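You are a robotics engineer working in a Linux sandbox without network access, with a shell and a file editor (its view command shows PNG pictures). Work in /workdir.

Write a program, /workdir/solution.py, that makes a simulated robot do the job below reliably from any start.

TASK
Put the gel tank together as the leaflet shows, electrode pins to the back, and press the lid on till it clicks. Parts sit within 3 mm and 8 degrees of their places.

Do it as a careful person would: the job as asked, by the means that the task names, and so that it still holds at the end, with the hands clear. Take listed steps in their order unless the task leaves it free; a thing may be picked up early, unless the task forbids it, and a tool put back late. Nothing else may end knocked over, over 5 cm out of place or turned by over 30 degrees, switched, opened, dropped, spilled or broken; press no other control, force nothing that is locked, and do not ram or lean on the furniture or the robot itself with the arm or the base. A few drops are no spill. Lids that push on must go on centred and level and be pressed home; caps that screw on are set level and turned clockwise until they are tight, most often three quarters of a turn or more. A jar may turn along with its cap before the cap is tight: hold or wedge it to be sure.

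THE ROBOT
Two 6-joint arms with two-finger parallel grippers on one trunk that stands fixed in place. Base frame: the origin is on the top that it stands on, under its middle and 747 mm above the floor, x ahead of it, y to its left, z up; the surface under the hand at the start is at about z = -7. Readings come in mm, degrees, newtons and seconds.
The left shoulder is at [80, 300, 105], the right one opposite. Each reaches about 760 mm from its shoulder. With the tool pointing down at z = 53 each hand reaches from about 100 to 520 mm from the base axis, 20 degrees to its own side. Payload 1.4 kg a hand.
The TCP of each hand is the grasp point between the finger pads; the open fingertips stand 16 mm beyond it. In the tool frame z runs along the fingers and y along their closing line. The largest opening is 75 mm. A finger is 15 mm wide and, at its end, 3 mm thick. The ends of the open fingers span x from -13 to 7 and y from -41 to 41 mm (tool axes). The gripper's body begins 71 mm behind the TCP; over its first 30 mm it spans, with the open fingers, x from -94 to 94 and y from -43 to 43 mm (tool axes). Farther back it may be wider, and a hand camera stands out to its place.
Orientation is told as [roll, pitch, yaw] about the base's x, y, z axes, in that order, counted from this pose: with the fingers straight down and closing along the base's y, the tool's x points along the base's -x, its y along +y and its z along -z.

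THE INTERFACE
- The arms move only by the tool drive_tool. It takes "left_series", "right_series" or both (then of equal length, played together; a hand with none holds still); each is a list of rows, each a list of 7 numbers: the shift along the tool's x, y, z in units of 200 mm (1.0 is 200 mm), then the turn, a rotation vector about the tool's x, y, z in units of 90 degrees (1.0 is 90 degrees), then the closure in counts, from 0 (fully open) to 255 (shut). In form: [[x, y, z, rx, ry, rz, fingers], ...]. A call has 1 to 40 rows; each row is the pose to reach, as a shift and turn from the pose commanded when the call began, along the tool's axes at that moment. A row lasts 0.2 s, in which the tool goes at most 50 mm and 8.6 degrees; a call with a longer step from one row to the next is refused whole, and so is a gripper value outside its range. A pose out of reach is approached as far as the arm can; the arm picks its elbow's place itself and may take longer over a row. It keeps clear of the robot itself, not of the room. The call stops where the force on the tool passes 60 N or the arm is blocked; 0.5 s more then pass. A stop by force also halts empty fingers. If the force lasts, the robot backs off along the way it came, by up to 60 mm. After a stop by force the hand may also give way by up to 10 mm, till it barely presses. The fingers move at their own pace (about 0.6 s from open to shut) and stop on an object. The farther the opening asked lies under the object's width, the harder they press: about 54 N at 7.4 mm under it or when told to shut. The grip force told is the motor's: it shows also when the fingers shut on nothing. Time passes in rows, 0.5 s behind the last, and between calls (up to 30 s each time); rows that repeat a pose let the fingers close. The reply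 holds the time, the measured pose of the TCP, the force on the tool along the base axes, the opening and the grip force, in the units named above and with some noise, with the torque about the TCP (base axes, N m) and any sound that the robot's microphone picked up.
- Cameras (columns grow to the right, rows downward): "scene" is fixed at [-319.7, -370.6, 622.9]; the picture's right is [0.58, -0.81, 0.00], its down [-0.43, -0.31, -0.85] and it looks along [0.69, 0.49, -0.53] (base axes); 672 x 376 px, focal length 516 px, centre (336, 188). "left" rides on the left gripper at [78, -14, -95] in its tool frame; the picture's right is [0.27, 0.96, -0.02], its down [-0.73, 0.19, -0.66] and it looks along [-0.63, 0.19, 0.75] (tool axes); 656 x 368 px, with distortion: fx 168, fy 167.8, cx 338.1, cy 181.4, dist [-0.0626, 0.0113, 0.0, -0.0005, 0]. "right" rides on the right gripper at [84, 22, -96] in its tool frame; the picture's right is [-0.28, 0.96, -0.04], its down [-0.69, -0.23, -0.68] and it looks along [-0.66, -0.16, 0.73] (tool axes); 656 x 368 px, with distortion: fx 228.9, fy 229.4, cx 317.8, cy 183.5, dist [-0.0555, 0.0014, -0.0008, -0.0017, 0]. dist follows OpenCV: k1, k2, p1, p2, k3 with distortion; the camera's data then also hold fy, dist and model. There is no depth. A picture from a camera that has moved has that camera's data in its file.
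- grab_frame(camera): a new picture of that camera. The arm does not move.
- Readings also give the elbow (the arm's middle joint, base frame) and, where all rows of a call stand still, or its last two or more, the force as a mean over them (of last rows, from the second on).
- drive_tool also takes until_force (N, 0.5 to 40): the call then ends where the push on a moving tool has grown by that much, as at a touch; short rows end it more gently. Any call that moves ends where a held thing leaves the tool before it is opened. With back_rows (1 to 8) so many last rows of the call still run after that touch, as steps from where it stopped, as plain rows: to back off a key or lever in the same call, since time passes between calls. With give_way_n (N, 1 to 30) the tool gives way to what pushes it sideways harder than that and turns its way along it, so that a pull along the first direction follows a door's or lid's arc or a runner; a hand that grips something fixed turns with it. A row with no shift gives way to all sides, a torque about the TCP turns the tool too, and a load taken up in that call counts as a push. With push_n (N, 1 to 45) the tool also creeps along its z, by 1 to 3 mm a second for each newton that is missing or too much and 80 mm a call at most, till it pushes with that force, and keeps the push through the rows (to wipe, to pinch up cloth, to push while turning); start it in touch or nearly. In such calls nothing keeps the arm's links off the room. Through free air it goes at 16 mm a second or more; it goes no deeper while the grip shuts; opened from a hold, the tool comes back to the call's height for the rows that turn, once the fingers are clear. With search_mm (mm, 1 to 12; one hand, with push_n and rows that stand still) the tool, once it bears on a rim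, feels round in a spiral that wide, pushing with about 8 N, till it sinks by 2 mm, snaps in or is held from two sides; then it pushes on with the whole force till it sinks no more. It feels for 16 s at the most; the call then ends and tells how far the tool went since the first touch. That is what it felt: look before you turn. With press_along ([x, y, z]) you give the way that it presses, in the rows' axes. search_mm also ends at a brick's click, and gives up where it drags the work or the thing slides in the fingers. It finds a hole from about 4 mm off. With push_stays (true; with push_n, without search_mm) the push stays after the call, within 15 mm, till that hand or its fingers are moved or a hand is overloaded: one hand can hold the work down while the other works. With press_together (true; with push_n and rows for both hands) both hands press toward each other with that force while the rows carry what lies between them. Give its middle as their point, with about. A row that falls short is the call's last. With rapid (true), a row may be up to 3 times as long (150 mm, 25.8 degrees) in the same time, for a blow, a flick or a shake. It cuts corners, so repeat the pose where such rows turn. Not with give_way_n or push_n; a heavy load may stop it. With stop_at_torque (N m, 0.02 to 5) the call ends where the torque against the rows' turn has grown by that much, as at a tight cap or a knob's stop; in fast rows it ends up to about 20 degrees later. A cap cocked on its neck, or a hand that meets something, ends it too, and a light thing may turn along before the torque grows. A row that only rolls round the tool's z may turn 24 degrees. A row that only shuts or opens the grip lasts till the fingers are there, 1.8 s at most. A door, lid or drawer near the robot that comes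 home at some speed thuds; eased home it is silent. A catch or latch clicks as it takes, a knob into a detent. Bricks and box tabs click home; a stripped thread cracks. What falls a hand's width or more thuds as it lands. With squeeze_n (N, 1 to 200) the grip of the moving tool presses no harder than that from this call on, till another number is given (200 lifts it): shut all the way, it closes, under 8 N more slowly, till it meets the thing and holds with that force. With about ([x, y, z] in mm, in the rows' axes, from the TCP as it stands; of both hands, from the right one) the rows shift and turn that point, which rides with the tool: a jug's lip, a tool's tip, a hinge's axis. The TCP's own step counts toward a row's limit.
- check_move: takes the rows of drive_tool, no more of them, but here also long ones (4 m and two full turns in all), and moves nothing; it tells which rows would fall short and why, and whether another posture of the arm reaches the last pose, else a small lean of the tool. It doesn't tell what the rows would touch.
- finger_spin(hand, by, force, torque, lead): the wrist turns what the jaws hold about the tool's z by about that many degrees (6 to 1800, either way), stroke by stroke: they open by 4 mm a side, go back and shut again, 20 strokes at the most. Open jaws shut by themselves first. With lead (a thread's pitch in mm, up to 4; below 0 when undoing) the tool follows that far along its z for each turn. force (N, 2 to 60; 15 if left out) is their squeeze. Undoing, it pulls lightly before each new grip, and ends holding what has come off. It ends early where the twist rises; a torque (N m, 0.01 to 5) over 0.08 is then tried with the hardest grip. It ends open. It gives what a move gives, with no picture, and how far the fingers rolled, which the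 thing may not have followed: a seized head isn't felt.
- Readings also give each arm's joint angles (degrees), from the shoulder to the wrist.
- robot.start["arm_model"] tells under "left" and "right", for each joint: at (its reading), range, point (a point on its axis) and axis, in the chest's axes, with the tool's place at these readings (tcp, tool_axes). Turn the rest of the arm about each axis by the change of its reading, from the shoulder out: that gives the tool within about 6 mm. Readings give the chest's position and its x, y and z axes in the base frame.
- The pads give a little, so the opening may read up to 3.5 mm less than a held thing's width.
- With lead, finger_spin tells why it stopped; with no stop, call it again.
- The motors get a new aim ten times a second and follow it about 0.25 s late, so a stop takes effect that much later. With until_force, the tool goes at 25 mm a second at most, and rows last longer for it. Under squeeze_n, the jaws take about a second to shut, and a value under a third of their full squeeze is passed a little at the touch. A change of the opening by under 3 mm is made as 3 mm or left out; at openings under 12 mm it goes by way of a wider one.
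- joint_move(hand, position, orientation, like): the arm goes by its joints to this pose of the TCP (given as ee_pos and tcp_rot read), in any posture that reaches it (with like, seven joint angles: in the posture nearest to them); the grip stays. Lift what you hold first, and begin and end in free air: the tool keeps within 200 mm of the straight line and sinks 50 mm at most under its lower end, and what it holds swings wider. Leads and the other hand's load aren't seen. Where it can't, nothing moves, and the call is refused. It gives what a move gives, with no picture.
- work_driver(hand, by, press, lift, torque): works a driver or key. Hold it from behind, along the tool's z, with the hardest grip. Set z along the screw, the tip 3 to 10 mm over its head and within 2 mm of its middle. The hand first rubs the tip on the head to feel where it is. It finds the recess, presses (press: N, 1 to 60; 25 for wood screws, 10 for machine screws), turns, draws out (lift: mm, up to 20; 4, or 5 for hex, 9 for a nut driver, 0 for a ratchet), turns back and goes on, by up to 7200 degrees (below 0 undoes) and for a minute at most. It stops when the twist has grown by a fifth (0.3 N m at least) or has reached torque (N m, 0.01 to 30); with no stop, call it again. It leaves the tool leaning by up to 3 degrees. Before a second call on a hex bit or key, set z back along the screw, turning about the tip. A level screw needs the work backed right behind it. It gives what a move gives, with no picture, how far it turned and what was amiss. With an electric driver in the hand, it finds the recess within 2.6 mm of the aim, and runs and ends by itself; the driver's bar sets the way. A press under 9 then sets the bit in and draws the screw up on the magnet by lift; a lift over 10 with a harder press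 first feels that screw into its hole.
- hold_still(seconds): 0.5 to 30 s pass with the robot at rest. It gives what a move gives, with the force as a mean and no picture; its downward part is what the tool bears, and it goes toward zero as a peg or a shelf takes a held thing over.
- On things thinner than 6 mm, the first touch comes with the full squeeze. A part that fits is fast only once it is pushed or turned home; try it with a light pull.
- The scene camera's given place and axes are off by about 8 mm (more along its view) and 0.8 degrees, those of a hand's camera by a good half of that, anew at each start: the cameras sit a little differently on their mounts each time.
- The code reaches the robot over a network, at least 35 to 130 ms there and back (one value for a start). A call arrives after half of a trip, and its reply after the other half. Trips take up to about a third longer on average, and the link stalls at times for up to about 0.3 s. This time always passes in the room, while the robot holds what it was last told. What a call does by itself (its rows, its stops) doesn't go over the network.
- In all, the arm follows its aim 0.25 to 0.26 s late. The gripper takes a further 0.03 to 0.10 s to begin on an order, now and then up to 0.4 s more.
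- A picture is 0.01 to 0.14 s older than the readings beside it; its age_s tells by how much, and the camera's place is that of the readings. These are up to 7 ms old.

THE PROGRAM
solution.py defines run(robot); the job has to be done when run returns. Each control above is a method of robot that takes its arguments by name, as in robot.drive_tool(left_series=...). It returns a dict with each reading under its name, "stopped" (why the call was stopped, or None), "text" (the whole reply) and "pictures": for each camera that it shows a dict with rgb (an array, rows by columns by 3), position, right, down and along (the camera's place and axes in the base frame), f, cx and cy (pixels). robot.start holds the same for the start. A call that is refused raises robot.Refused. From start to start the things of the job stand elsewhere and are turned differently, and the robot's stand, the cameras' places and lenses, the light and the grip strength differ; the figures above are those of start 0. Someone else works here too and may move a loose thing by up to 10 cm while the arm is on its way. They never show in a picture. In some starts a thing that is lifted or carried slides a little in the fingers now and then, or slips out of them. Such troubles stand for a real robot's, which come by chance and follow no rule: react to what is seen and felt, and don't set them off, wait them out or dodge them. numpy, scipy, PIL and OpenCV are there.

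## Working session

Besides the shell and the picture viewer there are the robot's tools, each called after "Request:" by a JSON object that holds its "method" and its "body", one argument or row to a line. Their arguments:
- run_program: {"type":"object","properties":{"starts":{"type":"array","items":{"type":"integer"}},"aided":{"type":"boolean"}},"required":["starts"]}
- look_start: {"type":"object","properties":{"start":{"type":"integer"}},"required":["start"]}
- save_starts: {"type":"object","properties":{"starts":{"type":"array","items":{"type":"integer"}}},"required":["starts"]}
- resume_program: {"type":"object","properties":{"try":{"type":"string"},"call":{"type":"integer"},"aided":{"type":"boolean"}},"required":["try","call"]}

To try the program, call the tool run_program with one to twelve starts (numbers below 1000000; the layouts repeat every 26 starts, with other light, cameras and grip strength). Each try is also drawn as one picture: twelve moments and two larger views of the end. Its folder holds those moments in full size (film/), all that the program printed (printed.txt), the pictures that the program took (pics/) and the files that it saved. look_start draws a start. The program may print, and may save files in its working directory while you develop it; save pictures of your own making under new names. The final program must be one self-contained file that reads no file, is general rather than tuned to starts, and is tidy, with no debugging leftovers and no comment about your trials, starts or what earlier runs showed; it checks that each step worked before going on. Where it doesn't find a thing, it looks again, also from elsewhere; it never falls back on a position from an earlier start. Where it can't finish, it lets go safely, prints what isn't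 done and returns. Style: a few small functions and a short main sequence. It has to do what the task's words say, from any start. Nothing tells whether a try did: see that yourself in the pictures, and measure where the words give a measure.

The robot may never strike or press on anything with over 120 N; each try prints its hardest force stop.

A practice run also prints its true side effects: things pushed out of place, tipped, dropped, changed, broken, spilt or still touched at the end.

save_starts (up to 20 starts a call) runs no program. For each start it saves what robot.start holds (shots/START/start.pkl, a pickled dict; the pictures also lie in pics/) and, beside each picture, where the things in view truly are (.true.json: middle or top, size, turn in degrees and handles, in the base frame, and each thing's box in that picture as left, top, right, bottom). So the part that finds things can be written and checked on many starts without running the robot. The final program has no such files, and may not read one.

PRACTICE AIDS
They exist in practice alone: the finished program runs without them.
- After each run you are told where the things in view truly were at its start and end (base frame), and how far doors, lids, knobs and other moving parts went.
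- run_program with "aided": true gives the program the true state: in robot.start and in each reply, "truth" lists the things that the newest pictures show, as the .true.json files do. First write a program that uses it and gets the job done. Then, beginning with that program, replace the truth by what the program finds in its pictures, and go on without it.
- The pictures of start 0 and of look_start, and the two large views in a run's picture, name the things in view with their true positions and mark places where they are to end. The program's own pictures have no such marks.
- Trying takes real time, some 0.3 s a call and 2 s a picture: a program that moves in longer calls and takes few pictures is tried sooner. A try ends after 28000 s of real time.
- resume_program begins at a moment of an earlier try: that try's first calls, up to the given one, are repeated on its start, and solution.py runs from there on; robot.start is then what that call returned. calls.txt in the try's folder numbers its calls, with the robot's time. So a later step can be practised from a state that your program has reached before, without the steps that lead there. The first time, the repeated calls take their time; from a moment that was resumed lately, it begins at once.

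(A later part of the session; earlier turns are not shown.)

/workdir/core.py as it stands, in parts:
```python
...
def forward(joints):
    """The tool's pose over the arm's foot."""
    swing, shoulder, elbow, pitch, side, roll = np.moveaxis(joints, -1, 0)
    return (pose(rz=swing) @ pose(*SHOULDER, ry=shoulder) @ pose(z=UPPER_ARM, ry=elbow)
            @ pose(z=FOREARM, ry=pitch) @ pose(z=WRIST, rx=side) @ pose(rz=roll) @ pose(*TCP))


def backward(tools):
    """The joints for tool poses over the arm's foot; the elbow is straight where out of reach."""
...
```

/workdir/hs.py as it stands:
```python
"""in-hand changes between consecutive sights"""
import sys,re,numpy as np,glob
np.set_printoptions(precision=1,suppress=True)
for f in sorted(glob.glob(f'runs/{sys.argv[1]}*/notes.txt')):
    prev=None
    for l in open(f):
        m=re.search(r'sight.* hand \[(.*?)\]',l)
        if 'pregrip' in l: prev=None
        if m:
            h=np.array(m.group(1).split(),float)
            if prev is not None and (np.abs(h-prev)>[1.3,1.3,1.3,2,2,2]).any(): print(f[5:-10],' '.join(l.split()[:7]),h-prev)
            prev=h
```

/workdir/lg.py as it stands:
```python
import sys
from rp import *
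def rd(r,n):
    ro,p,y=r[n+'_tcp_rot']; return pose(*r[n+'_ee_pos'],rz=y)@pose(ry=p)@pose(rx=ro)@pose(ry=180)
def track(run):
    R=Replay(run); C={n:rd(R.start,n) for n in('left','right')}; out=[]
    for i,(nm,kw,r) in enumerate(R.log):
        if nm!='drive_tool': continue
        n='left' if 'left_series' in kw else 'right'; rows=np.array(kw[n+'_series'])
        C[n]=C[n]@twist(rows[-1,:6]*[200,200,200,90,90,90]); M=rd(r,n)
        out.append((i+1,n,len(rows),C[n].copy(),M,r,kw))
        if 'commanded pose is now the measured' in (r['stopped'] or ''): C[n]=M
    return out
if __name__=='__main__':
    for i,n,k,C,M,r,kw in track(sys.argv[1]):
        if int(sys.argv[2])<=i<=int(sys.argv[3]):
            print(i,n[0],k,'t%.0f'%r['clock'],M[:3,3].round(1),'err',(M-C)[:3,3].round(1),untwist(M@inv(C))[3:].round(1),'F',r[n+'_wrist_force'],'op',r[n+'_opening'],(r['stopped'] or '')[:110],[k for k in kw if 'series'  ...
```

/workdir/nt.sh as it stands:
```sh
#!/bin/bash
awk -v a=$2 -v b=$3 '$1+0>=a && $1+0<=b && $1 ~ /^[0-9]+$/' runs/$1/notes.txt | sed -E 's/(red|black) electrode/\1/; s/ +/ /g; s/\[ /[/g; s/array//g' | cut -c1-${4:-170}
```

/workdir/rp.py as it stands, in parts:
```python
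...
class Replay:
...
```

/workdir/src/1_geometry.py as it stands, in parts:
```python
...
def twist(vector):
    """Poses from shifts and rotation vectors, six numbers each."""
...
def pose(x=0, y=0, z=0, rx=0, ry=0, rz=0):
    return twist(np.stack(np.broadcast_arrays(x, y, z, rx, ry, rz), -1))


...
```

Request:
{"method": "run_program", "body": {
  "starts": [53,60,71,77,30,33,35,39,40,41,44,47]
}}

```text
start 53: the program ran to its end; ended at 725 s after 427 calls; force stops 0; side effects: none; picture: runs/016_start53/film.png
truly, at the start (base frame, mm): red electrode middle [439.0, -193.0, 39.0], turned -97.0 degrees; gel casting tray middle [442.0, 290.0, 15.0], turned 105.0 degrees; casting gate middle [303.0, -160.0, 23.0], turned 91.0 degrees; casting gate middle [304.0, -195.0, 23.0], turned -88.0 degrees; yellow gel comb middle [323.0, 226.0, 24.0], turned -88.0 degrees; green gel comb middle [322.0, 290.0, 24.0], turned 91.0 degrees; orange gel comb middle [322.0, 258.0, 24.0], turned 91.0 degrees; gel tank lid middle [381.0, -332.0, 18.0], turned 135.0 degrees; teal lab t-shirt middle [418.0, 489.0, 38.0], its own corners (two of the hem, then the upper outer ends) [[429.0, 395.0, -2.0], [399.0, 499.0, -4.0], [549.0, 411.0, 6.0], [360.0, 419.0, -4.0]], the middle of its top edge [447.0, 600.0, -1.0], 12% lying open; gel tank middle [358.0, -5.0, 36.0], turned -89.0 degrees; gel tank kit board middle [358.0, -5.0, 11.0], turned -89.0 degrees; gel tank leaflet middle [635.0, -49.0, 127.0], turned -88.0 degrees
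truly, at the end (base frame, mm): black electrode middle [357.0, 85.0, 47.0], turned -88.0 degrees; red electrode middle [362.0, -94.0, 47.0], turned -88.0 degrees; gel casting tray middle [359.0, -5.0, 40.0], turned 92.0 degrees; casting gate middle [358.0, 47.0, 48.0], turned 92.0 degrees; casting gate middle [360.0, -55.0, 48.0], turned -88.0 degrees; yellow gel comb middle [359.0, 21.0, 49.0], turned -88.0 degrees; green gel comb middle [359.0, -5.0, 49.0], turned 92.0 degrees; orange gel comb middle [360.0, -30.0, 49.0], turned 92.0 degrees; gel tank lid middle [359.0, -4.0, 79.0], turned -89.0 degrees; teal lab t-shirt middle [418.0, 489.0, 38.0], its own corners (two of the hem, then the upper outer ends) [[429.0, 395.0, -2.0], [399.0, 499.0, -4.0], [549.0, 411.0, 6.0], [360.0, 419.0, -4.0]], the middle of its top edge [447.0, 600.0, -1.0], 12% lying open; gel tank middle [359.0, -4.0, 36.0], turned -89.0 degrees
162 the right arm was stopped: stopped in row 6 (right hand): the held thing left the tool; the commanded pose is now the measured one
clicked
real 944 cpu 67

start 60: the program ran to its end; ended at 772 s after 434 calls; force stops 0; side effects: none; picture: runs/016_start60/film.png
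truly, at the start (base frame, mm): black electrode middle [416.0, -259.0, 43.0], turned 83.0 degrees; gel casting tray middle [538.0, 234.0, 20.0], turned -150.0 degrees; casting gate middle [279.0, -190.0, 23.0], turned 84.0 degrees; casting gate middle [279.0, -244.0, 27.0], turned 83.0 degrees; yellow gel comb middle [358.0, 192.0, 28.0], turned -97.0 degrees; green gel comb middle [354.0, 160.0, 28.0], turned -97.0 degrees; orange gel comb middle [361.0, 223.0, 28.0], turned 83.0 degrees; gel tank lid middle [327.0, -344.0, 23.0], turned 174.0 degrees; teal lab t-shirt middle [485.0, 413.0, 43.0], its own corners (two of the hem, then the upper outer ends) [[482.0, 319.0, 3.0], [467.0, 426.0, 1.0], [604.0, 318.0, 11.0], [418.0, 352.0, 1.0]], the middle of its top edge [529.0, 519.0, 4.0], 12% lying open; gel tank middle [357.0, -67.0, 40.0], turned -97.0 degrees; gel tank kit board middle [357.0, -67.0, 16.0], turned -97.0 degrees; gel tank leaflet middle [625.0, -102.0, 132.0], turned -98.0 degrees
truly, at the end (base frame, mm): black electrode middle [367.0, 20.0, 51.0], turned -97.0 degrees; red electrode middle [347.0, -154.0, 51.0], turned -96.0 degrees; gel casting tray middle [356.0, -68.0, 44.0], turned 83.0 degrees; casting gate middle [362.0, -18.0, 52.0], turned 83.0 degrees; casting gate middle [351.0, -117.0, 52.0], turned 83.0 degrees; yellow gel comb middle [359.0, -43.0, 53.0], turned -97.0 degrees; green gel comb middle [356.0, -68.0, 53.0], turned -97.0 degrees; orange gel comb middle [353.0, -92.0, 53.0], turned 84.0 degrees; gel tank lid middle [357.0, -67.0, 82.0], turned -96.0 degrees; teal lab t-shirt middle [485.0, 413.0, 43.0], its own corners (two of the hem, then the upper outer ends) [[482.0, 319.0, 3.0], [467.0, 426.0, 1.0], [604.0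, 318.0, 11.0], [418.0, 352.0, 1.0]], the middle of its top edge [529.0, 519.0, 4.0], 12% lying open; gel tank middle [357.0, -67.0, 40.0], turned -97.0 degrees; gel tank kit board middle [357.0, -67.0, 16.0], turned -97.0 degrees
clicked
real 1015 cpu 76

start 71: the program ran to its end; ended at 744 s after 427 calls; force stops 0; side effects: none; picture: runs/016_start71/film.png
truly, at the start (base frame, mm): black electrode middle [258.0, 81.0, 41.0], turned 96.0 degrees; red electrode middle [446.0, -211.0, 41.0], turned 93.0 degrees; gel casting tray middle [455.0, 179.0, 18.0], turned 103.0 degrees; casting gate middle [312.0, -227.0, 26.0], turned 96.0 degrees; casting gate middle [315.0, -260.0, 26.0], turned 96.0 degrees; yellow gel comb middle [298.0, 206.0, 26.0], turned 96.0 degrees; green gel comb middle [304.0, 144.0, 26.0], turned 96.0 degrees; orange gel comb middle [301.0, 175.0, 26.0], turned -84.0 degrees; gel tank lid middle [444.0, -387.0, 19.0], turned 9.0 degrees; teal lab t-shirt middle [378.0, 422.0, 42.0], its own corners (two of the hem, then the upper outer ends) [[395.0, 330.0, 2.0], [358.0, 431.0, 0.0], [514.0, 354.0, 10.0], [325.0, 348.0, -1.0]], the middle of its top edge [399.0, 535.0, 3.0], 12% lying open; gel tank middle [353.0, -74.0, 38.0], turned -84.0 degrees; gel tank kit board middle [353.0, -74.0, 14.0], turned -84.0 degrees; gel tank leaflet middle [631.0, -66.0, 131.0], turned -85.0 degrees
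truly, at the end (base frame, mm): black electrode middle [346.0, 11.0, 49.0], turned -85.0 degrees; red electrode middle [362.0, -161.0, 49.0], turned -84.0 degrees; gel casting tray middle [354.0, -74.0, 42.0], turned 96.0 degrees; casting gate middle [348.0, -25.0, 50.0], turned 96.0 degrees; casting gate middle [359.0, -123.0, 50.0], turned 96.0 degrees; yellow gel comb middle [351.0, -50.0, 51.0], turned 97.0 degrees; green gel comb middle [354.0, -74.0, 51.0], turned 97.0 degrees; orange gel comb middle [356.0, -98.0, 51.0], turned -84.0 degrees; gel tank lid middle [354.0, -74.0, 80.0], turned -84.0 degrees; teal lab t-shirt middle [378.0, 422.0, 42.0], its own corners (two of the hem, then the upper outer ends) [[395.0, 330.0, 2.0], [358.0, 431.0, 0.0], [514.0, 354.0, 10.0], [325.0, 348.0, -1.0]], the middle of its top edge [399.0, 535.0, 3.0], 12% lying open; gel tank middle [354.0, -74.0, 38.0], turned -84.0 degrees; gel tank kit board middle [353.0, -74.0, 14.0], turned -84.0 degrees
clicked
real 987 cpu 69

start 77: the program ran to its end; ended at 776 s after 454 calls; force stops 0; side effects: none; picture: runs/016_start77/film.png
truly, at the start (base frame, mm): black electrode middle [458.0, -162.0, 37.0], turned 95.0 degrees; red electrode middle [289.0, 155.0, 37.0], turned 87.0 degrees; gel casting tray middle [451.0, 302.0, 13.0], turned 116.0 degrees; casting gate middle [305.0, -112.0, 17.0], turned 78.0 degrees; casting gate middle [325.0, -164.0, 21.0], turned 92.0 degrees; yellow gel comb middle [335.0, 277.0, 22.0], turned 92.0 degrees; green gel comb middle [333.0, 308.0, 22.0], turned 92.0 degrees; orange gel comb middle [336.0, 245.0, 22.0], turned 92.0 degrees; gel tank lid middle [372.0, -264.0, 17.0], turned -178.0 degrees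; teal lab t-shirt middle [425.0, 516.0, 37.0], its own corners (two of the hem, then the upper outer ends) [[437.0, 423.0, -3.0], [406.0, 526.0, -5.0], [557.0, 442.0, 5.0], [369.0, 445.0, -6.0]], the middle of its top edge [452.0, 628.0, -2.0], 12% lying open; gel tank middle [374.0, 22.0, 33.0], turned -88.0 degrees; gel tank kit board middle [374.0, 22.0, 9.0], turned -88.0 degrees; gel tank leaflet middle [644.0, 34.0, 126.0], turned -88.0 degrees
truly, at the end (base frame, mm): black electrode middle [370.0, 109.0, 45.0], turned -88.0 degrees; red electrode middle [378.0, -65.0, 45.0], turned -87.0 degrees; gel casting tray middle [374.0, 22.0, 38.0], turned 93.0 degrees; casting gate middle [372.0, 71.0, 46.0], turned 93.0 degrees; casting gate middle [377.0, -27.0, 46.0], turned 93.0 degrees; yellow gel comb middle [373.0, 46.0, 46.0], turned 93.0 degrees; green gel comb middle [375.0, 22.0, 46.0], turned 93.0 degrees; orange gel comb middle [376.0, -3.0, 46.0], turned 93.0 degrees; gel tank lid middle [374.0, 22.0, 76.0], turned -88.0 degrees; teal lab t-shirt middle [425.0, 516.0, 37.0], its own corners (two of the hem, then the upper outer ends) [[437.0, 423.0, -3.0], [406.0, 526.0, -5.0], [557.0, 442.0, 5.0], [369.0, 445.0, -6.0]], the middle of its top edge [452.0, 628.0, -2.0], 12% lying open; gel tank middle [374.0, 22.0, 33.0], turned -88.0 degrees; gel tank kit board middle [374.0, 22.0, 9.0], turned -88.0 degrees
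clicked
real 1014 cpu 71

start 30: the program ran to its end; ended at 749 s after 441 calls; force stops 0; side effects: none; picture: runs/016_start30/film.png
truly, at the start (base frame, mm): black electrode middle [454.0, -266.0, 38.0], turned 103.0 degrees; red electrode middle [266.0, 97.0, 38.0], turned -80.0 degrees; gel casting tray middle [418.0, 155.0, 14.0], turned 38.0 degrees; casting gate middle [312.0, -244.0, 22.0], turned 96.0 degrees; casting gate middle [315.0, -279.0, 22.0], turned 96.0 degrees; yellow gel comb middle [298.0, 172.0, 22.0], turned -84.0 degrees; green gel comb middle [301.0, 140.0, 22.0], turned -84.0 degrees; orange gel comb middle [295.0, 204.0, 22.0], turned 96.0 degrees; gel tank lid middle [370.0, -372.0, 17.0], turned -179.0 degrees; teal lab t-shirt middle [375.0, 411.0, 37.0], its own corners (two of the hem, then the upper outer ends) [[393.0, 319.0, -3.0], [355.0, 420.0, -5.0], [512.0, 344.0, 5.0], [323.0, 337.0, -6.0]], the middle of its top edge [396.0, 524.0, -2.0], 12% lying open; gel tank middle [354.0, -86.0, 34.0], turned -84.0 degrees; gel tank kit board middle [354.0, -86.0, 10.0], turned -84.0 degrees; gel tank leaflet middle [622.0, -58.0, 126.0], turned -84.0 degrees
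truly, at the end (base frame, mm): black electrode middle [345.0, 3.0, 46.0], turned -84.0 degrees; red electrode middle [364.0, -174.0, 46.0], turned -84.0 degrees; gel casting tray middle [354.0, -86.0, 39.0], turned -84.0 degrees; casting gate middle [349.0, -35.0, 47.0], turned 96.0 degrees; casting gate middle [360.0, -136.0, 47.0], turned 96.0 degrees; yellow gel comb middle [352.0, -61.0, 48.0], turned -84.0 degrees; green gel comb middle [354.0, -86.0, 48.0], turned -84.0 degrees; orange gel comb middle [357.0, -111.0, 48.0], turned -84.0 degrees; gel tank lid middle [354.0, -86.0, 78.0], turned -84.0 degrees; teal lab t-shirt middle [375.0, 411.0, 37.0], its own corners (two of the hem, then the upper outer ends) [[393.0, 319.0, -3.0], [355.0, 420.0, -5.0], [512.0, 344.0, 5.0], [323.0, 337.0, -6.0]], the middle of its top edge [396.0, 524.0, -2.0], 12% lying open; gel tank middle [354.0, -86.0, 34.0], turned -84.0 degrees; gel tank kit board middle [354.0, -86.0, 10.0], turned -84.0 degrees
clicked
real 984 cpu 69

start 33: the program ran to its end; ended at 673 s after 397 calls; force stops 0; side effects: none; picture: runs/016_start33/film.png
truly, at the start (base frame, mm): black electrode middle [416.0, -263.0, 38.0], turned 83.0 degrees; red electrode middle [294.0, 78.0, 38.0], turned 86.0 degrees; gel casting tray middle [490.0, 194.0, 14.0], turned 158.0 degrees; casting gate middle [276.0, -228.0, 22.0], turned 83.0 degrees; casting gate middle [272.0, -263.0, 22.0], turned 83.0 degrees; yellow gel comb middle [352.0, 154.0, 22.0], turned 83.0 degrees; green gel comb middle [356.0, 186.0, 22.0], turned 83.0 degrees; orange gel comb middle [360.0, 219.0, 22.0], turned -97.0 degrees; gel tank lid middle [398.0, -408.0, 17.0], turned -127.0 degrees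; teal lab t-shirt middle [484.0, 398.0, 36.0], its own corners (two of the hem, then the upper outer ends) [[481.0, 304.0, -4.0], [467.0, 411.0, -5.0], [603.0, 303.0, 5.0], [417.0, 337.0, -6.0]], the middle of its top edge [529.0, 504.0, -3.0], 12% lying open; gel tank middle [353.0, -81.0, 34.0], turned -97.0 degrees; gel tank kit board middle [353.0, -81.0, 10.0], turned -97.0 degrees; gel tank leaflet middle [621.0, -114.0, 126.0], turned -97.0 degrees
truly, at the end (base frame, mm): black electrode middle [365.0, 9.0, 46.0], turned -97.0 degrees; red electrode middle [342.0, -171.0, 46.0], turned -97.0 degrees; gel casting tray middle [353.0, -81.0, 39.0], turned 83.0 degrees; casting gate middle [359.0, -30.0, 47.0], turned 83.0 degrees; casting gate middle [348.0, -132.0, 47.0], turned 83.0 degrees; yellow gel comb middle [356.0, -55.0, 48.0], turned 83.0 degrees; green gel comb middle [353.0, -81.0, 48.0], turned 83.0 degrees; orange gel comb middle [351.0, -106.0, 48.0], turned -97.0 degrees; gel tank lid middle [353.0, -81.0, 79.0], turned -97.0 degrees; teal lab t-shirt middle [484.0, 398.0, 36.0], its own corners (two of the hem, then the upper outer ends) [[481.0, 304.0, -4.0], [467.0, 411.0, -5.0], [603.0, 303.0, 5.0], [417.0, 337.0, -6.0]], the middle of its top edge [529.0, 504.0, -3.0], 12% lying open; gel tank middle [353.0, -81.0, 34.0], turned -97.0 degrees; gel tank kit board middle [353.0, -81.0, 10.0], turned -97.0 degrees
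clicked
real 877 cpu 61

start 35: the program ran to its end; ended at 672 s after 400 calls; force stops 0; side effects: none; picture: runs/016_start35/film.png
truly, at the start (base frame, mm): black electrode middle [264.0, 84.0, 45.0], turned -91.0 degrees; red electrode middle [432.0, -260.0, 45.0], turned 90.0 degrees; gel casting tray middle [446.0, 214.0, 20.0], turned 37.0 degrees; casting gate middle [289.0, -242.0, 28.0], turned 90.0 degrees; casting gate middle [289.0, -278.0, 28.0], turned -90.0 degrees; yellow gel comb middle [318.0, 177.0, 29.0], turned -90.0 degrees; green gel comb middle [318.0, 210.0, 29.0], turned 90.0 degrees; orange gel comb middle [318.0, 145.0, 29.0], turned -90.0 degrees; gel tank lid middle [396.0, -411.0, 22.0], turned -176.0 degrees; teal lab t-shirt middle [419.0, 404.0, 43.0], its own corners (two of the hem, then the upper outer ends) [[428.0, 310.0, 3.0], [400.0, 415.0, 1.0], [548.0, 324.0, 11.0], [360.0, 335.0, 1.0]], the middle of its top edge [451.0, 514.0, 4.0], 12% lying open; gel tank middle [348.0, -88.0, 41.0], turned -90.0 degrees; gel tank kit board middle [348.0, -88.0, 16.0], turned -90.0 degrees; gel tank leaflet middle [618.0, -87.0, 132.0], turned -90.0 degrees
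truly, at the end (base frame, mm): black electrode middle [348.0, 3.0, 53.0], turned -90.0 degrees; red electrode middle [348.0, -179.0, 53.0], turned -90.0 degrees; gel casting tray middle [348.0, -88.0, 46.0], turned -90.0 degrees; casting gate middle [347.0, -37.0, 54.0], turned 90.0 degrees; casting gate middle [348.0, -139.0, 54.0], turned -90.0 degrees; yellow gel comb middle [347.0, -62.0, 54.0], turned -89.0 degrees; green gel comb middle [347.0, -89.0, 54.0], turned 90.0 degrees; orange gel comb middle [348.0, -114.0, 54.0], turned -89.0 degrees; gel tank lid middle [348.0, -88.0, 85.0], turned -90.0 degrees; teal lab t-shirt middle [419.0, 404.0, 43.0], its own corners (two of the hem, then the upper outer ends) [[428.0, 311.0, 3.0], [400.0, 415.0, 1.0], [548.0, 324.0, 11.0], [360.0, 335.0, 1.0]], the middle of its top edge [451.0, 514.0, 4.0], 12% lying open; gel tank middle [348.0, -88.0, 41.0], turned -90.0 degrees; gel tank kit board middle [348.0, -88.0, 16.0], turned -90.0 degrees
289 comb stuck 4 (0, 0)
clicked
real 921 cpu 62

start 39: the program ran to its end; ended at 850 s after 498 calls; force stops 0; side effects: none; picture: runs/016_start39/film.png
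truly, at the start (base frame, mm): black electrode middle [439.0, -189.0, 43.0], turned 97.0 degrees; red electrode middle [259.0, 129.0, 43.0], turned 91.0 degrees; gel casting tray middle [412.0, 197.0, 19.0], turned 102.0 degrees; casting gate middle [289.0, -192.0, 27.0], turned 91.0 degrees; casting gate middle [289.0, -227.0, 27.0], turned 91.0 degrees; yellow gel comb middle [312.0, 189.0, 27.0], turned 91.0 degrees; green gel comb middle [311.0, 253.0, 27.0], turned -89.0 degrees; orange gel comb middle [311.0, 221.0, 27.0], turned -89.0 degrees; gel tank lid middle [386.0, -370.0, 22.0], turned -131.0 degrees; teal lab t-shirt middle [409.0, 454.0, 42.0], its own corners (two of the hem, then the upper outer ends) [[418.0, 360.0, 2.0], [390.0, 464.0, 0.0], [539.0, 375.0, 10.0], [350.0, 384.0, -1.0]], the middle of its top edge [439.0, 564.0, 3.0], 12% lying open; gel tank middle [344.0, -39.0, 39.0], turned -89.0 degrees; gel tank kit board middle [344.0, -39.0, 15.0], turned -89.0 degrees; gel tank leaflet middle [616.0, -57.0, 131.0], turned -91.0 degrees
truly, at the end (base frame, mm): black electrode middle [343.0, 50.0, 51.0], turned -89.0 degrees; red electrode middle [346.0, -129.0, 51.0], turned -89.0 degrees; gel casting tray middle [344.0, -39.0, 44.0], turned 91.0 degrees; casting gate middle [344.0, -89.0, 52.0], turned 91.0 degrees; casting gate middle [343.0, 11.0, 52.0], turned 91.0 degrees; yellow gel comb middle [343.0, -14.0, 52.0], turned 91.0 degrees; green gel comb middle [344.0, -39.0, 52.0], turned -89.0 degrees; orange gel comb middle [344.0, -64.0, 52.0], turned -89.0 degrees; gel tank lid middle [344.0, -39.0, 82.0], turned -89.0 degrees; teal lab t-shirt middle [409.0, 454.0, 42.0], its own corners (two of the hem, then the upper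 outer ends) [[418.0, 360.0, 2.0], [390.0, 464.0, 0.0], [539.0, 375.0, 10.0], [350.0, 384.0, -1.0]], the middle of its top edge [439.0, 564.0, 3.0], 12% lying open; gel tank middle [344.0, -39.0, 39.0], turned -89.0 degrees; gel tank kit board middle [344.0, -39.0, 15.0], turned -89.0 degrees
185 tray stuck 4 (0, 0)
188 tray stuck 4 (0, 0)
193 tray stuck 4 (0, 2)
198 tray stuck 4 (0, -2)
201 tray stuck 4 (1.5, 0)
403 lid stuck 4 (0, 0)
410 lid stuck 4 (0, 0)
415 lid stuck 4 (0, 2)
418 lid stuck 4 (0, -2)
423 lid stuck 4 (1.5, 0)
426 lid stuck 4 (-1.5, 0)
clicked
real 1222 cpu 73

start 40: the program ran to its end; ended at 804 s after 452 calls; force stops 0; side effects: none; picture: runs/016_start40/film.png
truly, at the start (base frame, mm): black electrode middle [272.0, 82.0, 44.0], turned 78.0 degrees; red electrode middle [415.0, -299.0, 44.0], turned 86.0 degrees; gel casting tray middle [418.0, 159.0, 19.0], turned 92.0 degrees; casting gate middle [272.0, -272.0, 27.0], turned 86.0 degrees; casting gate middle [270.0, -307.0, 27.0], turned 86.0 degrees; yellow gel comb middle [329.0, 115.0, 27.0], turned 86.0 degrees; green gel comb middle [331.0, 148.0, 27.0], turned 86.0 degrees; orange gel comb middle [334.0, 180.0, 27.0], turned 86.0 degrees; gel tank lid middle [364.0, -454.0, 22.0], turned 30.0 degrees; teal lab t-shirt middle [449.0, 365.0, 42.0], its own corners (two of the hem, then the upper outer ends) [[450.0, 271.0, 1.0], [431.0, 377.0, 0.0], [572.0, 276.0, 10.0], [385.0, 301.0, -1.0]], the middle of its top edge [488.0, 473.0, 2.0], 12% lying open; gel tank middle [343.0, -121.0, 40.0], turned -94.0 degrees; gel tank kit board middle [343.0, -121.0, 15.0], turned -94.0 degrees; gel tank leaflet middle [614.0, -133.0, 131.0], turned -92.0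 degrees
truly, at the end (base frame, mm): black electrode middle [349.0, -30.0, 52.0], turned -94.0 degrees; red electrode middle [336.0, -212.0, 52.0], turned -94.0 degrees; gel casting tray middle [343.0, -121.0, 45.0], turned 87.0 degrees; casting gate middle [346.0, -69.0, 53.0], turned 87.0 degrees; casting gate middle [339.0, -172.0, 53.0], turned 87.0 degrees; yellow gel comb middle [344.0, -96.0, 53.0], turned 87.0 degrees; green gel comb middle [342.0, -121.0, 53.0], turned 87.0 degrees; orange gel comb middle [341.0, -147.0, 53.0], turned 87.0 degrees; gel tank lid middle [343.0, -121.0, 84.0], turned -94.0 degrees; teal lab t-shirt middle [449.0, 365.0, 42.0], its own corners (two of the hem, then the upper outer ends) [[450.0, 271.0, 2.0], [431.0, 377.0, 0.0], [572.0, 276.0, 10.0], [385.0, 301.0, -1.0]], the middle of its top edge [488.0, 473.0, 2.0], 12% lying open; gel tank middle [343.0, -121.0, 40.0], turned -94.0 degrees; gel tank kit board middle [343.0, -121.0, 15.0], turned -94.0 degrees
152 tray stuck 4 (0, 0)
159 tray stuck 4 (0, 0)
162 tray stuck 4 (0, 2)
171 tray stuck 4 (0, -2)
178 tray stuck 4 (1.5, 0)
clicked
real 1159 cpu 69

start 41: the program ran to its end; ended at 668 s after 376 calls; force stops 0; side effects: none; picture: runs/016_start41/film.png
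truly, at the start (base frame, mm): black electrode middle [254.0, 68.0, 35.0], turned 88.0 degrees; red electrode middle [409.0, -282.0, 35.0], turned 88.0 degrees; gel casting tray middle [423.0, 157.0, 11.0], turned -115.0 degrees; casting gate middle [267.0, -259.0, 19.0], turned 88.0 degrees; casting gate middle [266.0, -295.0, 19.0], turned 88.0 degrees; yellow gel comb middle [310.0, 126.0, 19.0], turned 88.0 degrees; green gel comb middle [313.0, 191.0, 19.0], turned 88.0 degrees; orange gel comb middle [311.0, 159.0, 19.0], turned 88.0 degrees; gel tank lid middle [361.0, -425.0, 14.0], turned -101.0 degrees; teal lab t-shirt middle [421.0, 382.0, 33.0], its own corners (two of the hem, then the upper outer ends) [[426.0, 288.0, -6.0], [403.0, 393.0, -8.0], [547.0, 297.0, 2.0], [359.0, 315.0, -9.0]], the middle of its top edge [457.0, 491.0, -5.0], 12% lying open; gel tank middle [332.0, -107.0, 32.0], turned -92.0 degrees; gel tank kit board middle [332.0, -107.0, 7.0], turned -92.0 degrees; gel tank leaflet middle [603.0, -120.0, 123.0], turned -91.0 degrees
truly, at the end (base frame, mm): black electrode middle [335.0, -17.0, 43.0], turned -92.0 degrees; red electrode middle [328.0, -198.0, 43.0], turned -93.0 degrees; gel casting tray middle [331.0, -108.0, 36.0], turned 88.0 degrees; casting gate middle [333.0, -56.0, 44.0], turned 88.0 degrees; casting gate middle [330.0, -159.0, 44.0], turned 88.0 degrees; yellow gel comb middle [332.0, -82.0, 45.0], turned 88.0 degrees; green gel comb middle [331.0, -108.0, 45.0], turned 88.0 degrees; orange gel comb middle [330.0, -133.0, 45.0], turned -92.0 degrees; gel tank lid middle [332.0, -107.0, 75.0], turned -92.0 degrees; teal lab t-shirt middle [421.0, 382.0, 32.0], its own corners (two of the hem, then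 the upper outer ends) [[426.0, 288.0, -6.0], [403.0, 393.0, -8.0], [548.0, 298.0, 2.0], [359.0, 315.0, -9.0]], the middle of its top edge [457.0, 491.0, -5.0], 12% lying open; gel tank middle [332.0, -107.0, 32.0], turned -92.0 degrees; gel tank kit board middle [332.0, -107.0, 7.0], turned -92.0 degrees
clicked
real 902 cpu 60

start 44: the program ran to its end; ended at 687 s after 408 calls; force stops 0; side effects: none; picture: runs/016_start44/film.png
truly, at the start (base frame, mm): black electrode middle [429.0, -232.0, 37.0], turned 84.0 degrees; red electrode middle [297.0, 131.0, 37.0], turned 84.0 degrees; gel casting tray middle [503.0, 260.0, 12.0], turned -98.0 degrees; casting gate middle [288.0, -199.0, 20.0], turned 84.0 degrees; casting gate middle [284.0, -235.0, 20.0], turned 84.0 degrees; yellow gel comb middle [358.0, 187.0, 21.0], turned 84.0 degrees; green gel comb middle [364.0, 252.0, 21.0], turned 84.0 degrees; orange gel comb middle [361.0, 219.0, 21.0], turned 84.0 degrees; gel tank lid middle [293.0, -357.0, 16.0], turned 157.0 degrees; teal lab t-shirt middle [486.0, 432.0, 35.0], its own corners (two of the hem, then the upper outer ends) [[484.0, 337.0, -5.0], [468.0, 444.0, -7.0], [606.0, 338.0, 3.0], [419.0, 369.0, -8.0]], the middle of its top edge [529.0, 538.0, -4.0], 12% lying open; gel tank middle [363.0, -50.0, 33.0], turned -96.0 degrees; gel tank kit board middle [363.0, -50.0, 8.0], turned -96.0 degrees; gel tank leaflet middle [626.0, -113.0, 124.0], turned -96.0 degrees
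truly, at the end (base frame, mm): black electrode middle [373.0, 41.0, 45.0], turned -96.0 degrees; red electrode middle [354.0, -141.0, 45.0], turned -96.0 degrees; gel casting tray middle [363.0, -51.0, 38.0], turned 84.0 degrees; casting gate middle [369.0, 1.0, 46.0], turned 84.0 degrees; casting gate middle [358.0, -102.0, 46.0], turned 84.0 degrees; yellow gel comb middle [366.0, -25.0, 47.0], turned 84.0 degrees; green gel comb middle [363.0, -51.0, 47.0], turned 84.0 degrees; orange gel comb middle [360.0, -77.0, 47.0], turned 84.0 degrees; gel tank lid middle [363.0, -50.0, 77.0], turned -96.0 degrees; teal lab t-shirt middle [486.0, 432.0, 35.0], its own corners (two of the hem, then the upper outer ends) [[484.0, 337.0, -5.0], [468.0, 444.0, -7.0], [606.0, 338.0, 3.0], [419.0, 369.0, -8.0]], the middle of its top edge [529.0, 538.0, -4.0], 12% lying open; gel tank middle [363.0, -50.0, 33.0], turned -96.0 degrees; gel tank kit board middle [363.0, -50.0, 8.0], turned -96.0 degrees
246 comb stuck 4 (0, 0)
338 the right arm was stopped: stopped in row 2 (right hand): the held thing left the tool; the commanded pose is now the measured one
clicked
real 905 cpu 63

start 47: the program ran to its end; ended at 639 s after 373 calls; force stops 0; side effects: none; picture: runs/016_start47/film.png
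truly, at the start (base frame, mm): black electrode middle [252.0, 15.0, 38.0], turned 83.0 degrees; red electrode middle [389.0, -311.0, 38.0], turned 86.0 degrees; gel casting tray middle [462.0, 116.0, 14.0], turned -26.0 degrees; casting gate middle [251.0, -283.0, 21.0], turned 86.0 degrees; casting gate middle [248.0, -318.0, 21.0], turned 86.0 degrees; yellow gel comb middle [307.0, 93.0, 22.0], turned -94.0 degrees; green gel comb middle [312.0, 156.0, 22.0], turned -94.0 degrees; orange gel comb middle [309.0, 125.0, 22.0], turned 86.0 degrees; gel tank lid middle [309.0, -392.0, 17.0], turned -177.0 degrees; teal lab t-shirt middle [427.0, 349.0, 36.0], its own corners (two of the hem, then the upper outer ends) [[429.0, 254.0, -3.0], [409.0, 361.0, -5.0], [550.0, 259.0, 5.0], [363.0, 285.0, -6.0]], the middle of its top edge [467.0, 456.0, -2.0], 12% lying open; gel tank middle [319.0, -137.0, 34.0], turned -94.0 degrees; gel tank kit board middle [319.0, -137.0, 10.0], turned -94.0 degrees; gel tank leaflet middle [592.0, -166.0, 126.0], turned -95.0 degrees
truly, at the end (base frame, mm): black electrode middle [326.0, -48.0, 45.0], turned -94.0 degrees; red electrode middle [313.0, -225.0, 45.0], turned -94.0 degrees; gel casting tray middle [319.0, -137.0, 39.0], turned -94.0 degrees; casting gate middle [323.0, -87.0, 47.0], turned 86.0 degrees; casting gate middle [316.0, -187.0, 47.0], turned 86.0 degrees; yellow gel comb middle [321.0, -112.0, 47.0], turned -95.0 degrees; green gel comb middle [319.0, -137.0, 47.0], turned -94.0 degrees; orange gel comb middle [317.0, -162.0, 47.0], turned 85.0 degrees; gel tank lid middle [319.0, -137.0, 77.0], turned -94.0 degrees; teal lab t-shirt middle [427.0, 349.0, 35.0], its own corners (two of the hem, then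 the upper outer ends) [[429.0, 255.0, -3.0], [409.0, 360.0, -5.0], [551.0, 261.0, 5.0], [363.0, 285.0, -6.0]], the middle of its top edge [467.0, 456.0, -2.0], 12% lying open; gel tank middle [319.0, -137.0, 34.0], turned -94.0 degrees; gel tank kit board middle [319.0, -137.0, 10.0], turned -94.0 degrees
clicked
real 853 cpu 60
```

```bash
cd /workdir && mkdir -p keep && cp -r src keep/src016
for r in 53 44; do grep -B5 -A4 TROUBLE runs/016_start$r/notes.txt | sed -E 's/ +/ /g; s/stopped in.*one//'| cut -c1-200; echo; done; python3 hs.py 016; ./nt.sh 016_start39 170 210 150
```

```text
151 sight k0.70 tray sc 0.77 at [ 30.9 -111.3 -0.3 0.1 0.0 15.0] op 74.8 F [-2.3 -3.5 -3.0]
155 sight k0.66 tray sc 0.69 at [ 30.6 -111.3 -0.5 0.0 -0.0 15.0] op 66.8 F [-0.3 -1.0 -0.3]
157 pregrip [ 0.4 0.3 0.2 0.2 -0.0 0.2]
158 sight k0.65 tray sc 0.69 at [ 30.5 -111.2 -0.7 -0.1 0.0 14.9] op 66.8 F [-0.2 -0.4 0.1]
160 sight k0.63 tray sc 0.7 at [ 30.6 -111.5 -0.7 0.2 0.1 14.8] op 54.4 F [-0.2 -0.4 0.7] hand [-0.6 -0.2 -0.2 0.1 0.0 0.1]
162 TROUBLE the right arm was stopped:  tray sc 0.7 at [ 30.2 -112.0 85.1 0.0 -0.3 15.1] op 0.0 F [-0.2 0.0 -2.1] hand [-0.6 -0.2 -0.2 0.1 0.0 0.1]
174 refound tray sc 0.7 at [ 30.1 -111.4 0.2 0.4 0.1 13.4] op 75.0 F [-0.5 1.1 0.8]
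174 plan [('right', 56, 5, array([0.0, 0.0]))] tray sc 0.7 at [ 30.1 -111.4 0.2 0.4 0.1 13.4] op 75.0 F [-0.5 1.1 0.8]
176 sight k0.70 tray sc 0.74 at [ 29.6 -111.9 -0.4 0.5 -0.1 13.4] op 75.0 F [-1.3 -2.2 -1.2]
180 sight k0.66 tray sc 0.73 at [ 29.4 -111.7 -0.8 0.6 0.1 13.4] op 67.0 F [-0.1 -0.2 0.2]

327 sight k0.76 lid sc 0.83 at [ 314.1 -38.4 0.4 -1.5 1.5 -107.5] op 74.9 F [-5.1 0.0 -2.3]
331 sight k0.74 lid sc 0.88 at [ 314.2 -38.5 0.4 -1.3 1.3 -107.5] op 74.9 F [-0.4 1.2 0.9]
333 pregrip [ 0.3 -0.5 1.1 0.1 -0.1 0.3]
334 sight k0.76 lid sc 0.86 at [ 314.1 -38.1 0.3 -1.1 1.1 -107.4] op 74.9 F [ 0.8 -0.6 0.7]
336 sight k0.77 lid sc 0.85 at [ 314.2 -38.7 0.0 -0.9 0.9 -107.6] op 55.1 F [ 0.3 -0.0 0.7] hand [-0.0 0.0 0.1 0.0 -0.3 -0.5]
338 TROUBLE the right arm was stopped:  lid sc 0.85 at [ 312.6 -39.5 28.4 -0.9 0.8 -107.4] op 0.0 F [-0.9 -0.3 -0.4] hand [-0.0 0.0 0.1 0.0 -0.3 -0.5]
350 refound lid sc 0.85 at [ 313.4 -42.2 -0.1 -0.6 0.7 -108.2] op 74.9 F [-0.8 1.5 -0.8]
350 plan [('right', 55, 10, array([0.0, 0.0]))] lid sc 0.85 at [ 313.4 -42.2 -0.1 -0.6 0.7 -108.2] op 74.9 F [-0.8 1.5 -0.8]
352 sight k0.77 lid sc 0.86 at [ 313.4 -42.1 -0.0 -1.1 0.7 -108.4] op 74.9 F [-3.6 1.1 -1.3]
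356 sight k0.75 lid sc 0.88 at [ 313.3 -41.8 0.2 -1.0 0.8 -108.3] op 74.9 F [-1.1 1.0 0.1]

016_start39 294 sight k0.62 comb sc 0.7 at [ 0.7  0.   2.7  0.1 -0.6 -0.1]
016_start39 389 sight k0.72 lid sc 0.77 at [-0.5 -0.5  2.3  1.   3.4 -0.2]
016_start40 206 sight k0.68 gate sc 0.74 at [-0.1  0.   2.8  0.  -3.5  0.2]
016_start40 372 sight k0.75 lid sc 0.87 at [ 0.8  0.1  5.5  0.  -3.7  0.3]
016_start53 257 sight k0.62 gate sc 0.66 at [ 0.1 -0.2  2.   0.2 -2.9  0.1]
016_start53 296 sight k0.66 comb sc 0.77 at [ 0.2  0.   0.8  0.  -5.4 -0.1]
016_start53 328 sight k0.66 comb sc 0.81 at [ 0.5  0.1  4.2 -0.1 -7.6 -0.1]
172 sight k0.73 tray sc 0.59 at [-243.3 71.4 95.0 -0.6 0.3 11.3] op 53.8 F [-4.3 0.8 -3.4] hand [-0.3 -0.1 -0.1 -0.3 -0.0 -0.0]
174 sight k0.75 tray sc 0.62 at [-0.8 0.6 99.8 -0.4 -0.4 -0.2] op 53.8 F [-3.4 2.9 -2.5] hand [-0.3 -0.1 -0.1 -0.3 0.0 -0.0]
176 sight k0.68 tray sc 0.68 at [-0.3 -0.6 34.7 -0.7 -0.0 -0.1] op 53.8 F [3.5 -2.6 -0.5] hand [-0.3 -0.1 -0.2 -0.3 -0.0 -0.0]
178 sight k0.65 tray sc 0.68 at [-1.0 -0.2 36.1 0.1 0.2 0.0] op 53.8 F [-2.0 1.7 -1.3] hand [-0.3 -0.1 -0.2 -0.3 -0.0 -0.0]
180 sight k0.68 tray sc 0.67 at [-0.2 0.5 32.5 -0.0 0.0 -0.0] op 53.8 F [-0.9 0.6 -1.3] hand [-0.3 -0.1 -0.2 -0.3 -0.1 -0.0]
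182 sight k0.66 tray sc 0.68 at [0.8 -0.7 36.2 -0.1 -0.0 -0.0] op 53.8 F [-1.1 0.6 -1.6] hand [-0.3 -0.2 -0.2 -0.3 -0.0 -0.0]
184 sight k0.68 tray sc 0.68 at [-0.9 -0.6 33.9 -0.1 0.3 -0.0] op 53.8 F [-1.9 1.7 -1.3] hand [-0.3 -0.2 -0.2 -0.3 -0.1 -0.0]
185 down -1 tray sc 0.68 at [2.0 0.2 4.6 0.2 -0.7 -0.1] op 53.8 F [-0.8 1.5 1.4] hand [-0.3 -0.2 -0.2 -0.3 -0.1 -0.0]
187 sight k0.69 tray sc 0.66 at [-0.1 -0.4 34.1 0.0 -0.0 -0.0] op 53.8 F [-2.5 2.3 -2.8] hand [-0.3 -0.2 -0.2 -0.3 -0.1 -0.0]
188 down -1 tray sc 0.66 at [2.1 -0.1 4.5 0.2 -0.7 0.0] op 53.8 F [-0.6 1.0 -0.2] hand [-0.3 -0.2 -0.2 -0.3 -0.1 -0.0]
190 sight k0.63 tray sc 0.66 at [0.7 2.6 35.0 0.0 -0.3 0.0] op 53.8 F [-0.3 -0.1 -1.3] hand [-0.3 -0.2 -0.2 -0.3 -0.1 -0.0]
192 sight k0.63 tray sc 0.67 at [0.2 2.3 35.8 0.1 0.0 -0.0] op 53.8 F [0.2 0.3 0.0] hand [-0.3 -0.2 -0.2 -0.3 -0.1 -0.0]
193 down -1 tray sc 0.67 at [-0.4 -1.1 3.8 0.0 -0.3 0.2] op 53.8 F [-0.4 1.8 0.4] hand [-0.3 -0.2 -0.2 -0.3 -0.1 -0.0]
195 sight k0.69 tray sc 0.68 at [-0.1 -3.0 35.1 -0.2 -0.0 -0.1] op 53.8 F [-3.6 3.1 -2.5] hand [-0.3 -0.2 -0.2 -0.3 -0.1 -0.0]
197 sight k0.70 tray sc 0.69 at [-0.1 -1.8 35.3 0.2 -0.1 -0.0] op 53.8 F [0.2 -1.0 -0.5] hand [-0.3 -0.2 -0.2 -0.3 -0.1 -0.0]
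198 down -1 tray sc 0.69 at [2.1 0.8 4.2 0.3 -0.8 -0.2] op 53.8 F [0.1 0.1 2.1] hand [-0.3 -0.2 -0.2 -0.3 -0.1 -0.0]
200 sight k0.65 tray sc 0.68 at [1.8 -0.2 35.0 0.0 0.0 0.1] op 53.8 F [-2.1 1.4 -1.5] hand [-0.3 -0.2 -0.2 -0.4 -0.1 -0.0]
201 down -1 tray sc 0.68 at [1.6 0.2 4.7 0.1 -0.5 -0.0] op 53.8 F [0.1 -1.6 1.7] hand [-0.3 -0.2 -0.2 -0.4 -0.1 -0.0]
203 sight k0.69 tray sc 0.71 at [-2.2 -0.4 33.7 -0.0 0.1 -0.1] op 53.8 F [-2.4 1.8 -1.7] hand [-0.2 -0.2 -0.2 -0.4 -0.1 -0.0]
205 sight k0.68 tray sc 0.67 at [-1.6 -0.5 34.8 -0.2 -0.1 -0.0] op 53.8 F [-0.9 0.8 -0.8] hand [-0.2 -0.2 -0.2 -0.4 -0.2 -0.0]
206 down -1 tray sc 0.67 at [-0.2 0.8 0.9 0.1 0.0 0.1] op 53.8 F [3.7 -4.3 0.2] hand [-0.2 -0.2 -0.2 -0.4 -0.2 -0.0]
207 down -3 tray sc 0.67 at [0.7 -0.1 0.7 0.2 -0.3 -0.1] op 53.8 F [-0.7 0.7 -0.2] hand [-0.2 -0.2 -0.2 -0.4 -0.2 -0.0]
```

```bash
cd /workdir && cat > t17.py <<'EOF'
from lg import *
for d in sorted(glob.glob('runs/016_*')):
    run=d[5:]; R=Replay(run); prev={}; D={'left':[],'right':[]}; S={'left':[],'right':[]}
    for i,n,k,C,M,r,kw in track(run):
        foot=pose(*R.start['arm_model'][n]['point'][0][:2]); c,m=backward(inv(foot)@C),backward(inv(foot)@M)
        rows=np.array(kw[n+'_series'])[:,:6]*[200,200,200,90,90,90]; J=backward(inv(foot)@C@inv(twist(rows[-1]))@twist(rows))
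        if r['stopped'] or k<4: continue
        st=k==13 and np.sign(np.diff(J[6:,5])).tolist() in([1,-1]*3,[-1,1]*3)
        if st:
            if R.log[i][0]=='grab_frame': S[n].append(c-m)
        else:
            mv=J[-1]-J[-3]; D[n].append(np.where(abs(mv)>1,(c-m)*np.sign(mv),np.nan))
    for n in D: print(run[4:],n[0],'dead',np.nanmedian(D[n],0),'steady mean',np.median(S[n],0),'mad',1.48*np.median(abs(S[n]-np.median(S[n],0)),0))
EOF
python3 t17.py 2>/dev/null
```

```text
start30 l dead [0.19 0.34 0.31 0.28 0.14 0.25] steady mean [-0.01  0.12 -0.36  0.09 -0.05  0.  ] mad [0.04 0.12 0.28 0.13 0.08 0.07]
start30 r dead [0.23 0.34 0.33 0.24 0.34 0.27] steady mean [ 0.   -0.06 -0.02 -0.02 -0.03  0.04] mad [0.09 0.06 0.16 0.11 0.11 0.14]
start33 l dead [0.21 0.35 0.33 0.22 0.17 0.3 ] steady mean [ 0.01 -0.08 -0.11  0.03  0.01  0.  ] mad [0.07 0.2  0.16 0.17 0.1  0.06]
start33 r dead [0.19 0.25 0.28 0.27 0.22 0.32] steady mean [-0.07 -0.08  0.01  0.05 -0.02 -0.  ] mad [0.04 0.12 0.15 0.09 0.1  0.08]
start35 l dead [0.16 0.21 0.13 0.18 0.17 0.18] steady mean [ 0.   -0.17 -0.04  0.05  0.03  0.03] mad [0.07 0.2  0.3  0.18 0.07 0.09]
start35 r dead [0.17 0.31 0.33 0.17 0.32 0.23] steady mean [ 0.01 -0.03 -0.12  0.    0.05  0.1 ] mad [0.08 0.19 0.13 0.16 0.12 0.19]
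start39 l dead [0.16 0.3  0.29 0.19 0.27 0.23] steady mean [-0.05 -0.11 -0.06  0.1  -0.02  0.01] mad [0.03 0.11 0.24 0.17 0.09 0.04]
start39 r dead [0.18 0.34 0.38 0.23 0.25 0.17] steady mean [ 0.   -1.17 -0.21 -0.37  0.02 -0.04] mad [0.07 0.27 0.39 0.47 0.13 0.1 ]
start40 l dead [0.17 0.33 0.27 0.21 0.34 0.28] steady mean [-0.03 -0.14 -0.1   0.02  0.03  0.  ] mad [0.07 0.16 0.39 0.24 0.06 0.06]
start40 r dead [0.23 0.33 0.35 0.28 0.28 0.19] steady mean [ 0.05 -0.2  -0.29  0.08 -0.04  0.08] mad [0.06 0.3  0.44 0.19 0.11 0.1 ]
start41 l dead [0.18 0.21 0.31 0.22 0.3  0.28] steady mean [ 0.07 -0.02 -0.09  0.    0.01  0.04] mad [0.03 0.18 0.16 0.07 0.05 0.07]
start41 r dead [0.13 0.22 0.28 0.18 0.18 0.21] steady mean [ 0.03 -0.01 -0.03 -0.1   0.03  0.06] mad [0.05 0.18 0.13 0.12 0.1  0.09]
start44 l dead [0.1  0.39 0.26 0.29 0.26 0.25] steady mean [-0.04 -0.02 -0.06  0.05 -0.07 -0.07] mad [0.04 0.2  0.37 0.19 0.07 0.13]
start44 r dead [0.12 0.36 0.28 0.25 0.23 0.12] steady mean [ 0.01  0.02 -0.2   0.05  0.03  0.04] mad [0.09 0.14 0.22 0.12 0.07 0.15]
start47 l dead [0.21 0.29 0.24 0.25 0.2  0.19] steady mean [ 0.03  0.02 -0.   -0.12  0.06  0.01] mad [0.08 0.25 0.15 0.15 0.1  0.06]
start47 r dead [0.18 0.24 0.27 0.12 0.28 0.24] steady mean [-0.02 -0.07  0.05 -0.09 -0.02  0.03] mad [0.08 0.16 0.17 0.14 0.15 0.06]
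start53 l dead [0.25 0.26 0.24 0.21 0.29 0.29] steady mean [-0.05 -0.18  0.25 -0.09  0.15 -0.15] mad [0.08 0.34 0.45 0.21 0.2  0.1 ]
start53 r dead [0.2  0.27 0.29 0.22 0.26 0.23] steady mean [-0.01 -0.06 -0.08 -0.08 -0.   -0.09] mad [0.05 0.17 0.23 0.17 0.07 0.11]
start60 l dead [0.16 0.25 0.36 0.21 0.31 0.22] steady mean [ 0.   -0.    0.03 -0.06  0.01  0.04] mad [0.06 0.2  0.23 0.19 0.11 0.15]
start60 r dead [0.15 0.27 0.39 0.25 0.16 0.17] steady mean [-0.01 -0.02 -0.11  0.01  0.02 -0.02] mad [0.07 0.11 0.1  0.15 0.08 0.1 ]
start71 l dead [0.24 0.3  0.36 0.28 0.28 0.22] steady mean [-0.05 -0.18  0.22 -0.19 -0.02 -0.12] mad [0.05 0.11 0.26 0.18 0.12 0.1 ]
start71 r dead [0.12 0.44 0.29 0.28 0.27 0.31] steady mean [-0.07 -0.01 -0.03 -0.08 -0.05 -0.1 ] mad [0.07 0.12 0.13 0.13 0.08 0.09]
start77 l dead [0.11 0.33 0.24 0.17 0.26 0.23] steady mean [-0.   -0.07 -0.01 -0.06 -0.03  0.01] mad [0.08 0.17 0.32 0.25 0.07 0.13]
start77 r dead [0.11 0.26 0.27 0.33 0.26 0.31] steady mean [-0.01 -0.24 -0.04 -0.16  0.02  0.01] mad [0.06 0.29 0.15 0.23 0.07 0.11]
```

```bash
cd /workdir && cat > t18.py <<'EOF'
from lg import *
DB=np.array([.18,.3,.3,.23,.25,.24]); O=[]; Q=[]; W=[]
for d in sorted(glob.glob('runs/016_*')):
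    run=d[5:]; R=Replay(run); T=track(run)
    for a,b in zip(T,T[1:]):
        n=a[1]; foot=pose(*R.start['arm_model'][n]['point'][0][:2])
        q=lambda P:backward(inv(foot)@P)
        if b[1]==n and b[2]==4 and not np.any(np.array(b[6][n+'_series'])[:,:6].round(6)) and b[5][n+'_opening']>a[5][n+'_opening']-60 and b[3][2,3]>100: W.append((b[4]-a[4])[:3,3])
        if a[2]==13 and b[1]==n and b[0]==a[0]+2 and 5<=b[2]<=8 and 25<a[3][2,3]-b[3][2,3]<38:
            dq=q(b[3])-q(a[3]); sag=0.75*(q(a[3])-q(a[4]))
            lag=q(b[3])-q(b[4]); Q.append(np.r_[dq,lag])
            row=[]
            for pred in (0*sag,sag,DB*np.clip(dq/0.6,-1,1),sag+DB*np.clip(dq/0.6,-1,1)):
                e=(pose(rz=-q(b[3])[0])@(forward(q(b[4]))-forward(q(b[3])-pred)))[:3,3]; row.append(e)
            O.append(row)
O=np.array(O); print(len(O)); print(O.mean(0)); print(O.std(0)); print(np.array(Q)[::12]); print(len(W),np.std(W,0),np.mean(W,0))
EOF
python3 t18.py
```

```text
135
[[ 0.6   0.05  2.26]
 [ 0.73 -0.    2.35]
 [-0.32  0.02 -0.1 ]
 [-0.19 -0.03 -0.01]]
[[0.66 0.68 1.25]
 [0.68 0.57 1.35]
 [0.68 0.57 0.91]
 [0.7  0.5  0.91]]
[[-0.17 -0.23  7.3  -7.17 -0.11 -0.13 -0.17 -0.27  0.38 -0.26 -0.18 -0.15]
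 [-0.04  0.86  5.72 -6.44  0.06  0.03 -0.15  0.3   0.29 -0.28  0.08  0.04]
 [-0.03  1.22  5.75 -6.95  0.06  0.09  0.13  0.27  0.31 -0.16  0.03  0.18]
 [-0.06  1.59  4.85 -6.39 -0.07  0.05 -0.04  0.35  0.07 -0.06 -0.02  0.12]
 [-0.15  1.95  5.67 -7.72 -0.    0.21 -0.08  0.14  0.29 -0.29  0.07  0.14]
 [ 0.11  2.42  5.22 -7.74  0.06  0.1   0.04  0.06  0.39 -0.42  0.13  0.13]
 [ 0.03  2.11  5.1  -7.14 -0.12 -0.19  0.09  0.45  0.46 -0.69 -0.19 -0.2 ]
 [ 0.15 -0.47  8.13 -7.78  0.16 -0.14  0.13 -0.06  1.12 -0.85  0.33 -0.09]
 [-0.15  1.7   5.56 -7.36  0.27  0.15  0.01 -0.28  0.85 -0.56  0.5   0.02]
 [-0.14  2.16  4.71 -6.64 -0.26 -0.05  0.07  0.39  0.32 -0.39 -0.24  0.07]
 [-0.13  1.88  5.31 -7.29 -0.11 -0.19 -0.1  -0.    0.17 -0.01 -0.2  -0.25]
 [-0.16  2.31  4.66 -7.01 -0.06 -0.04 -0.15 -0.06  0.61 -0.5  -0.16 -0.05]]
268 [0.61 0.57 1.09] [0.15 0.01 0.17]
```

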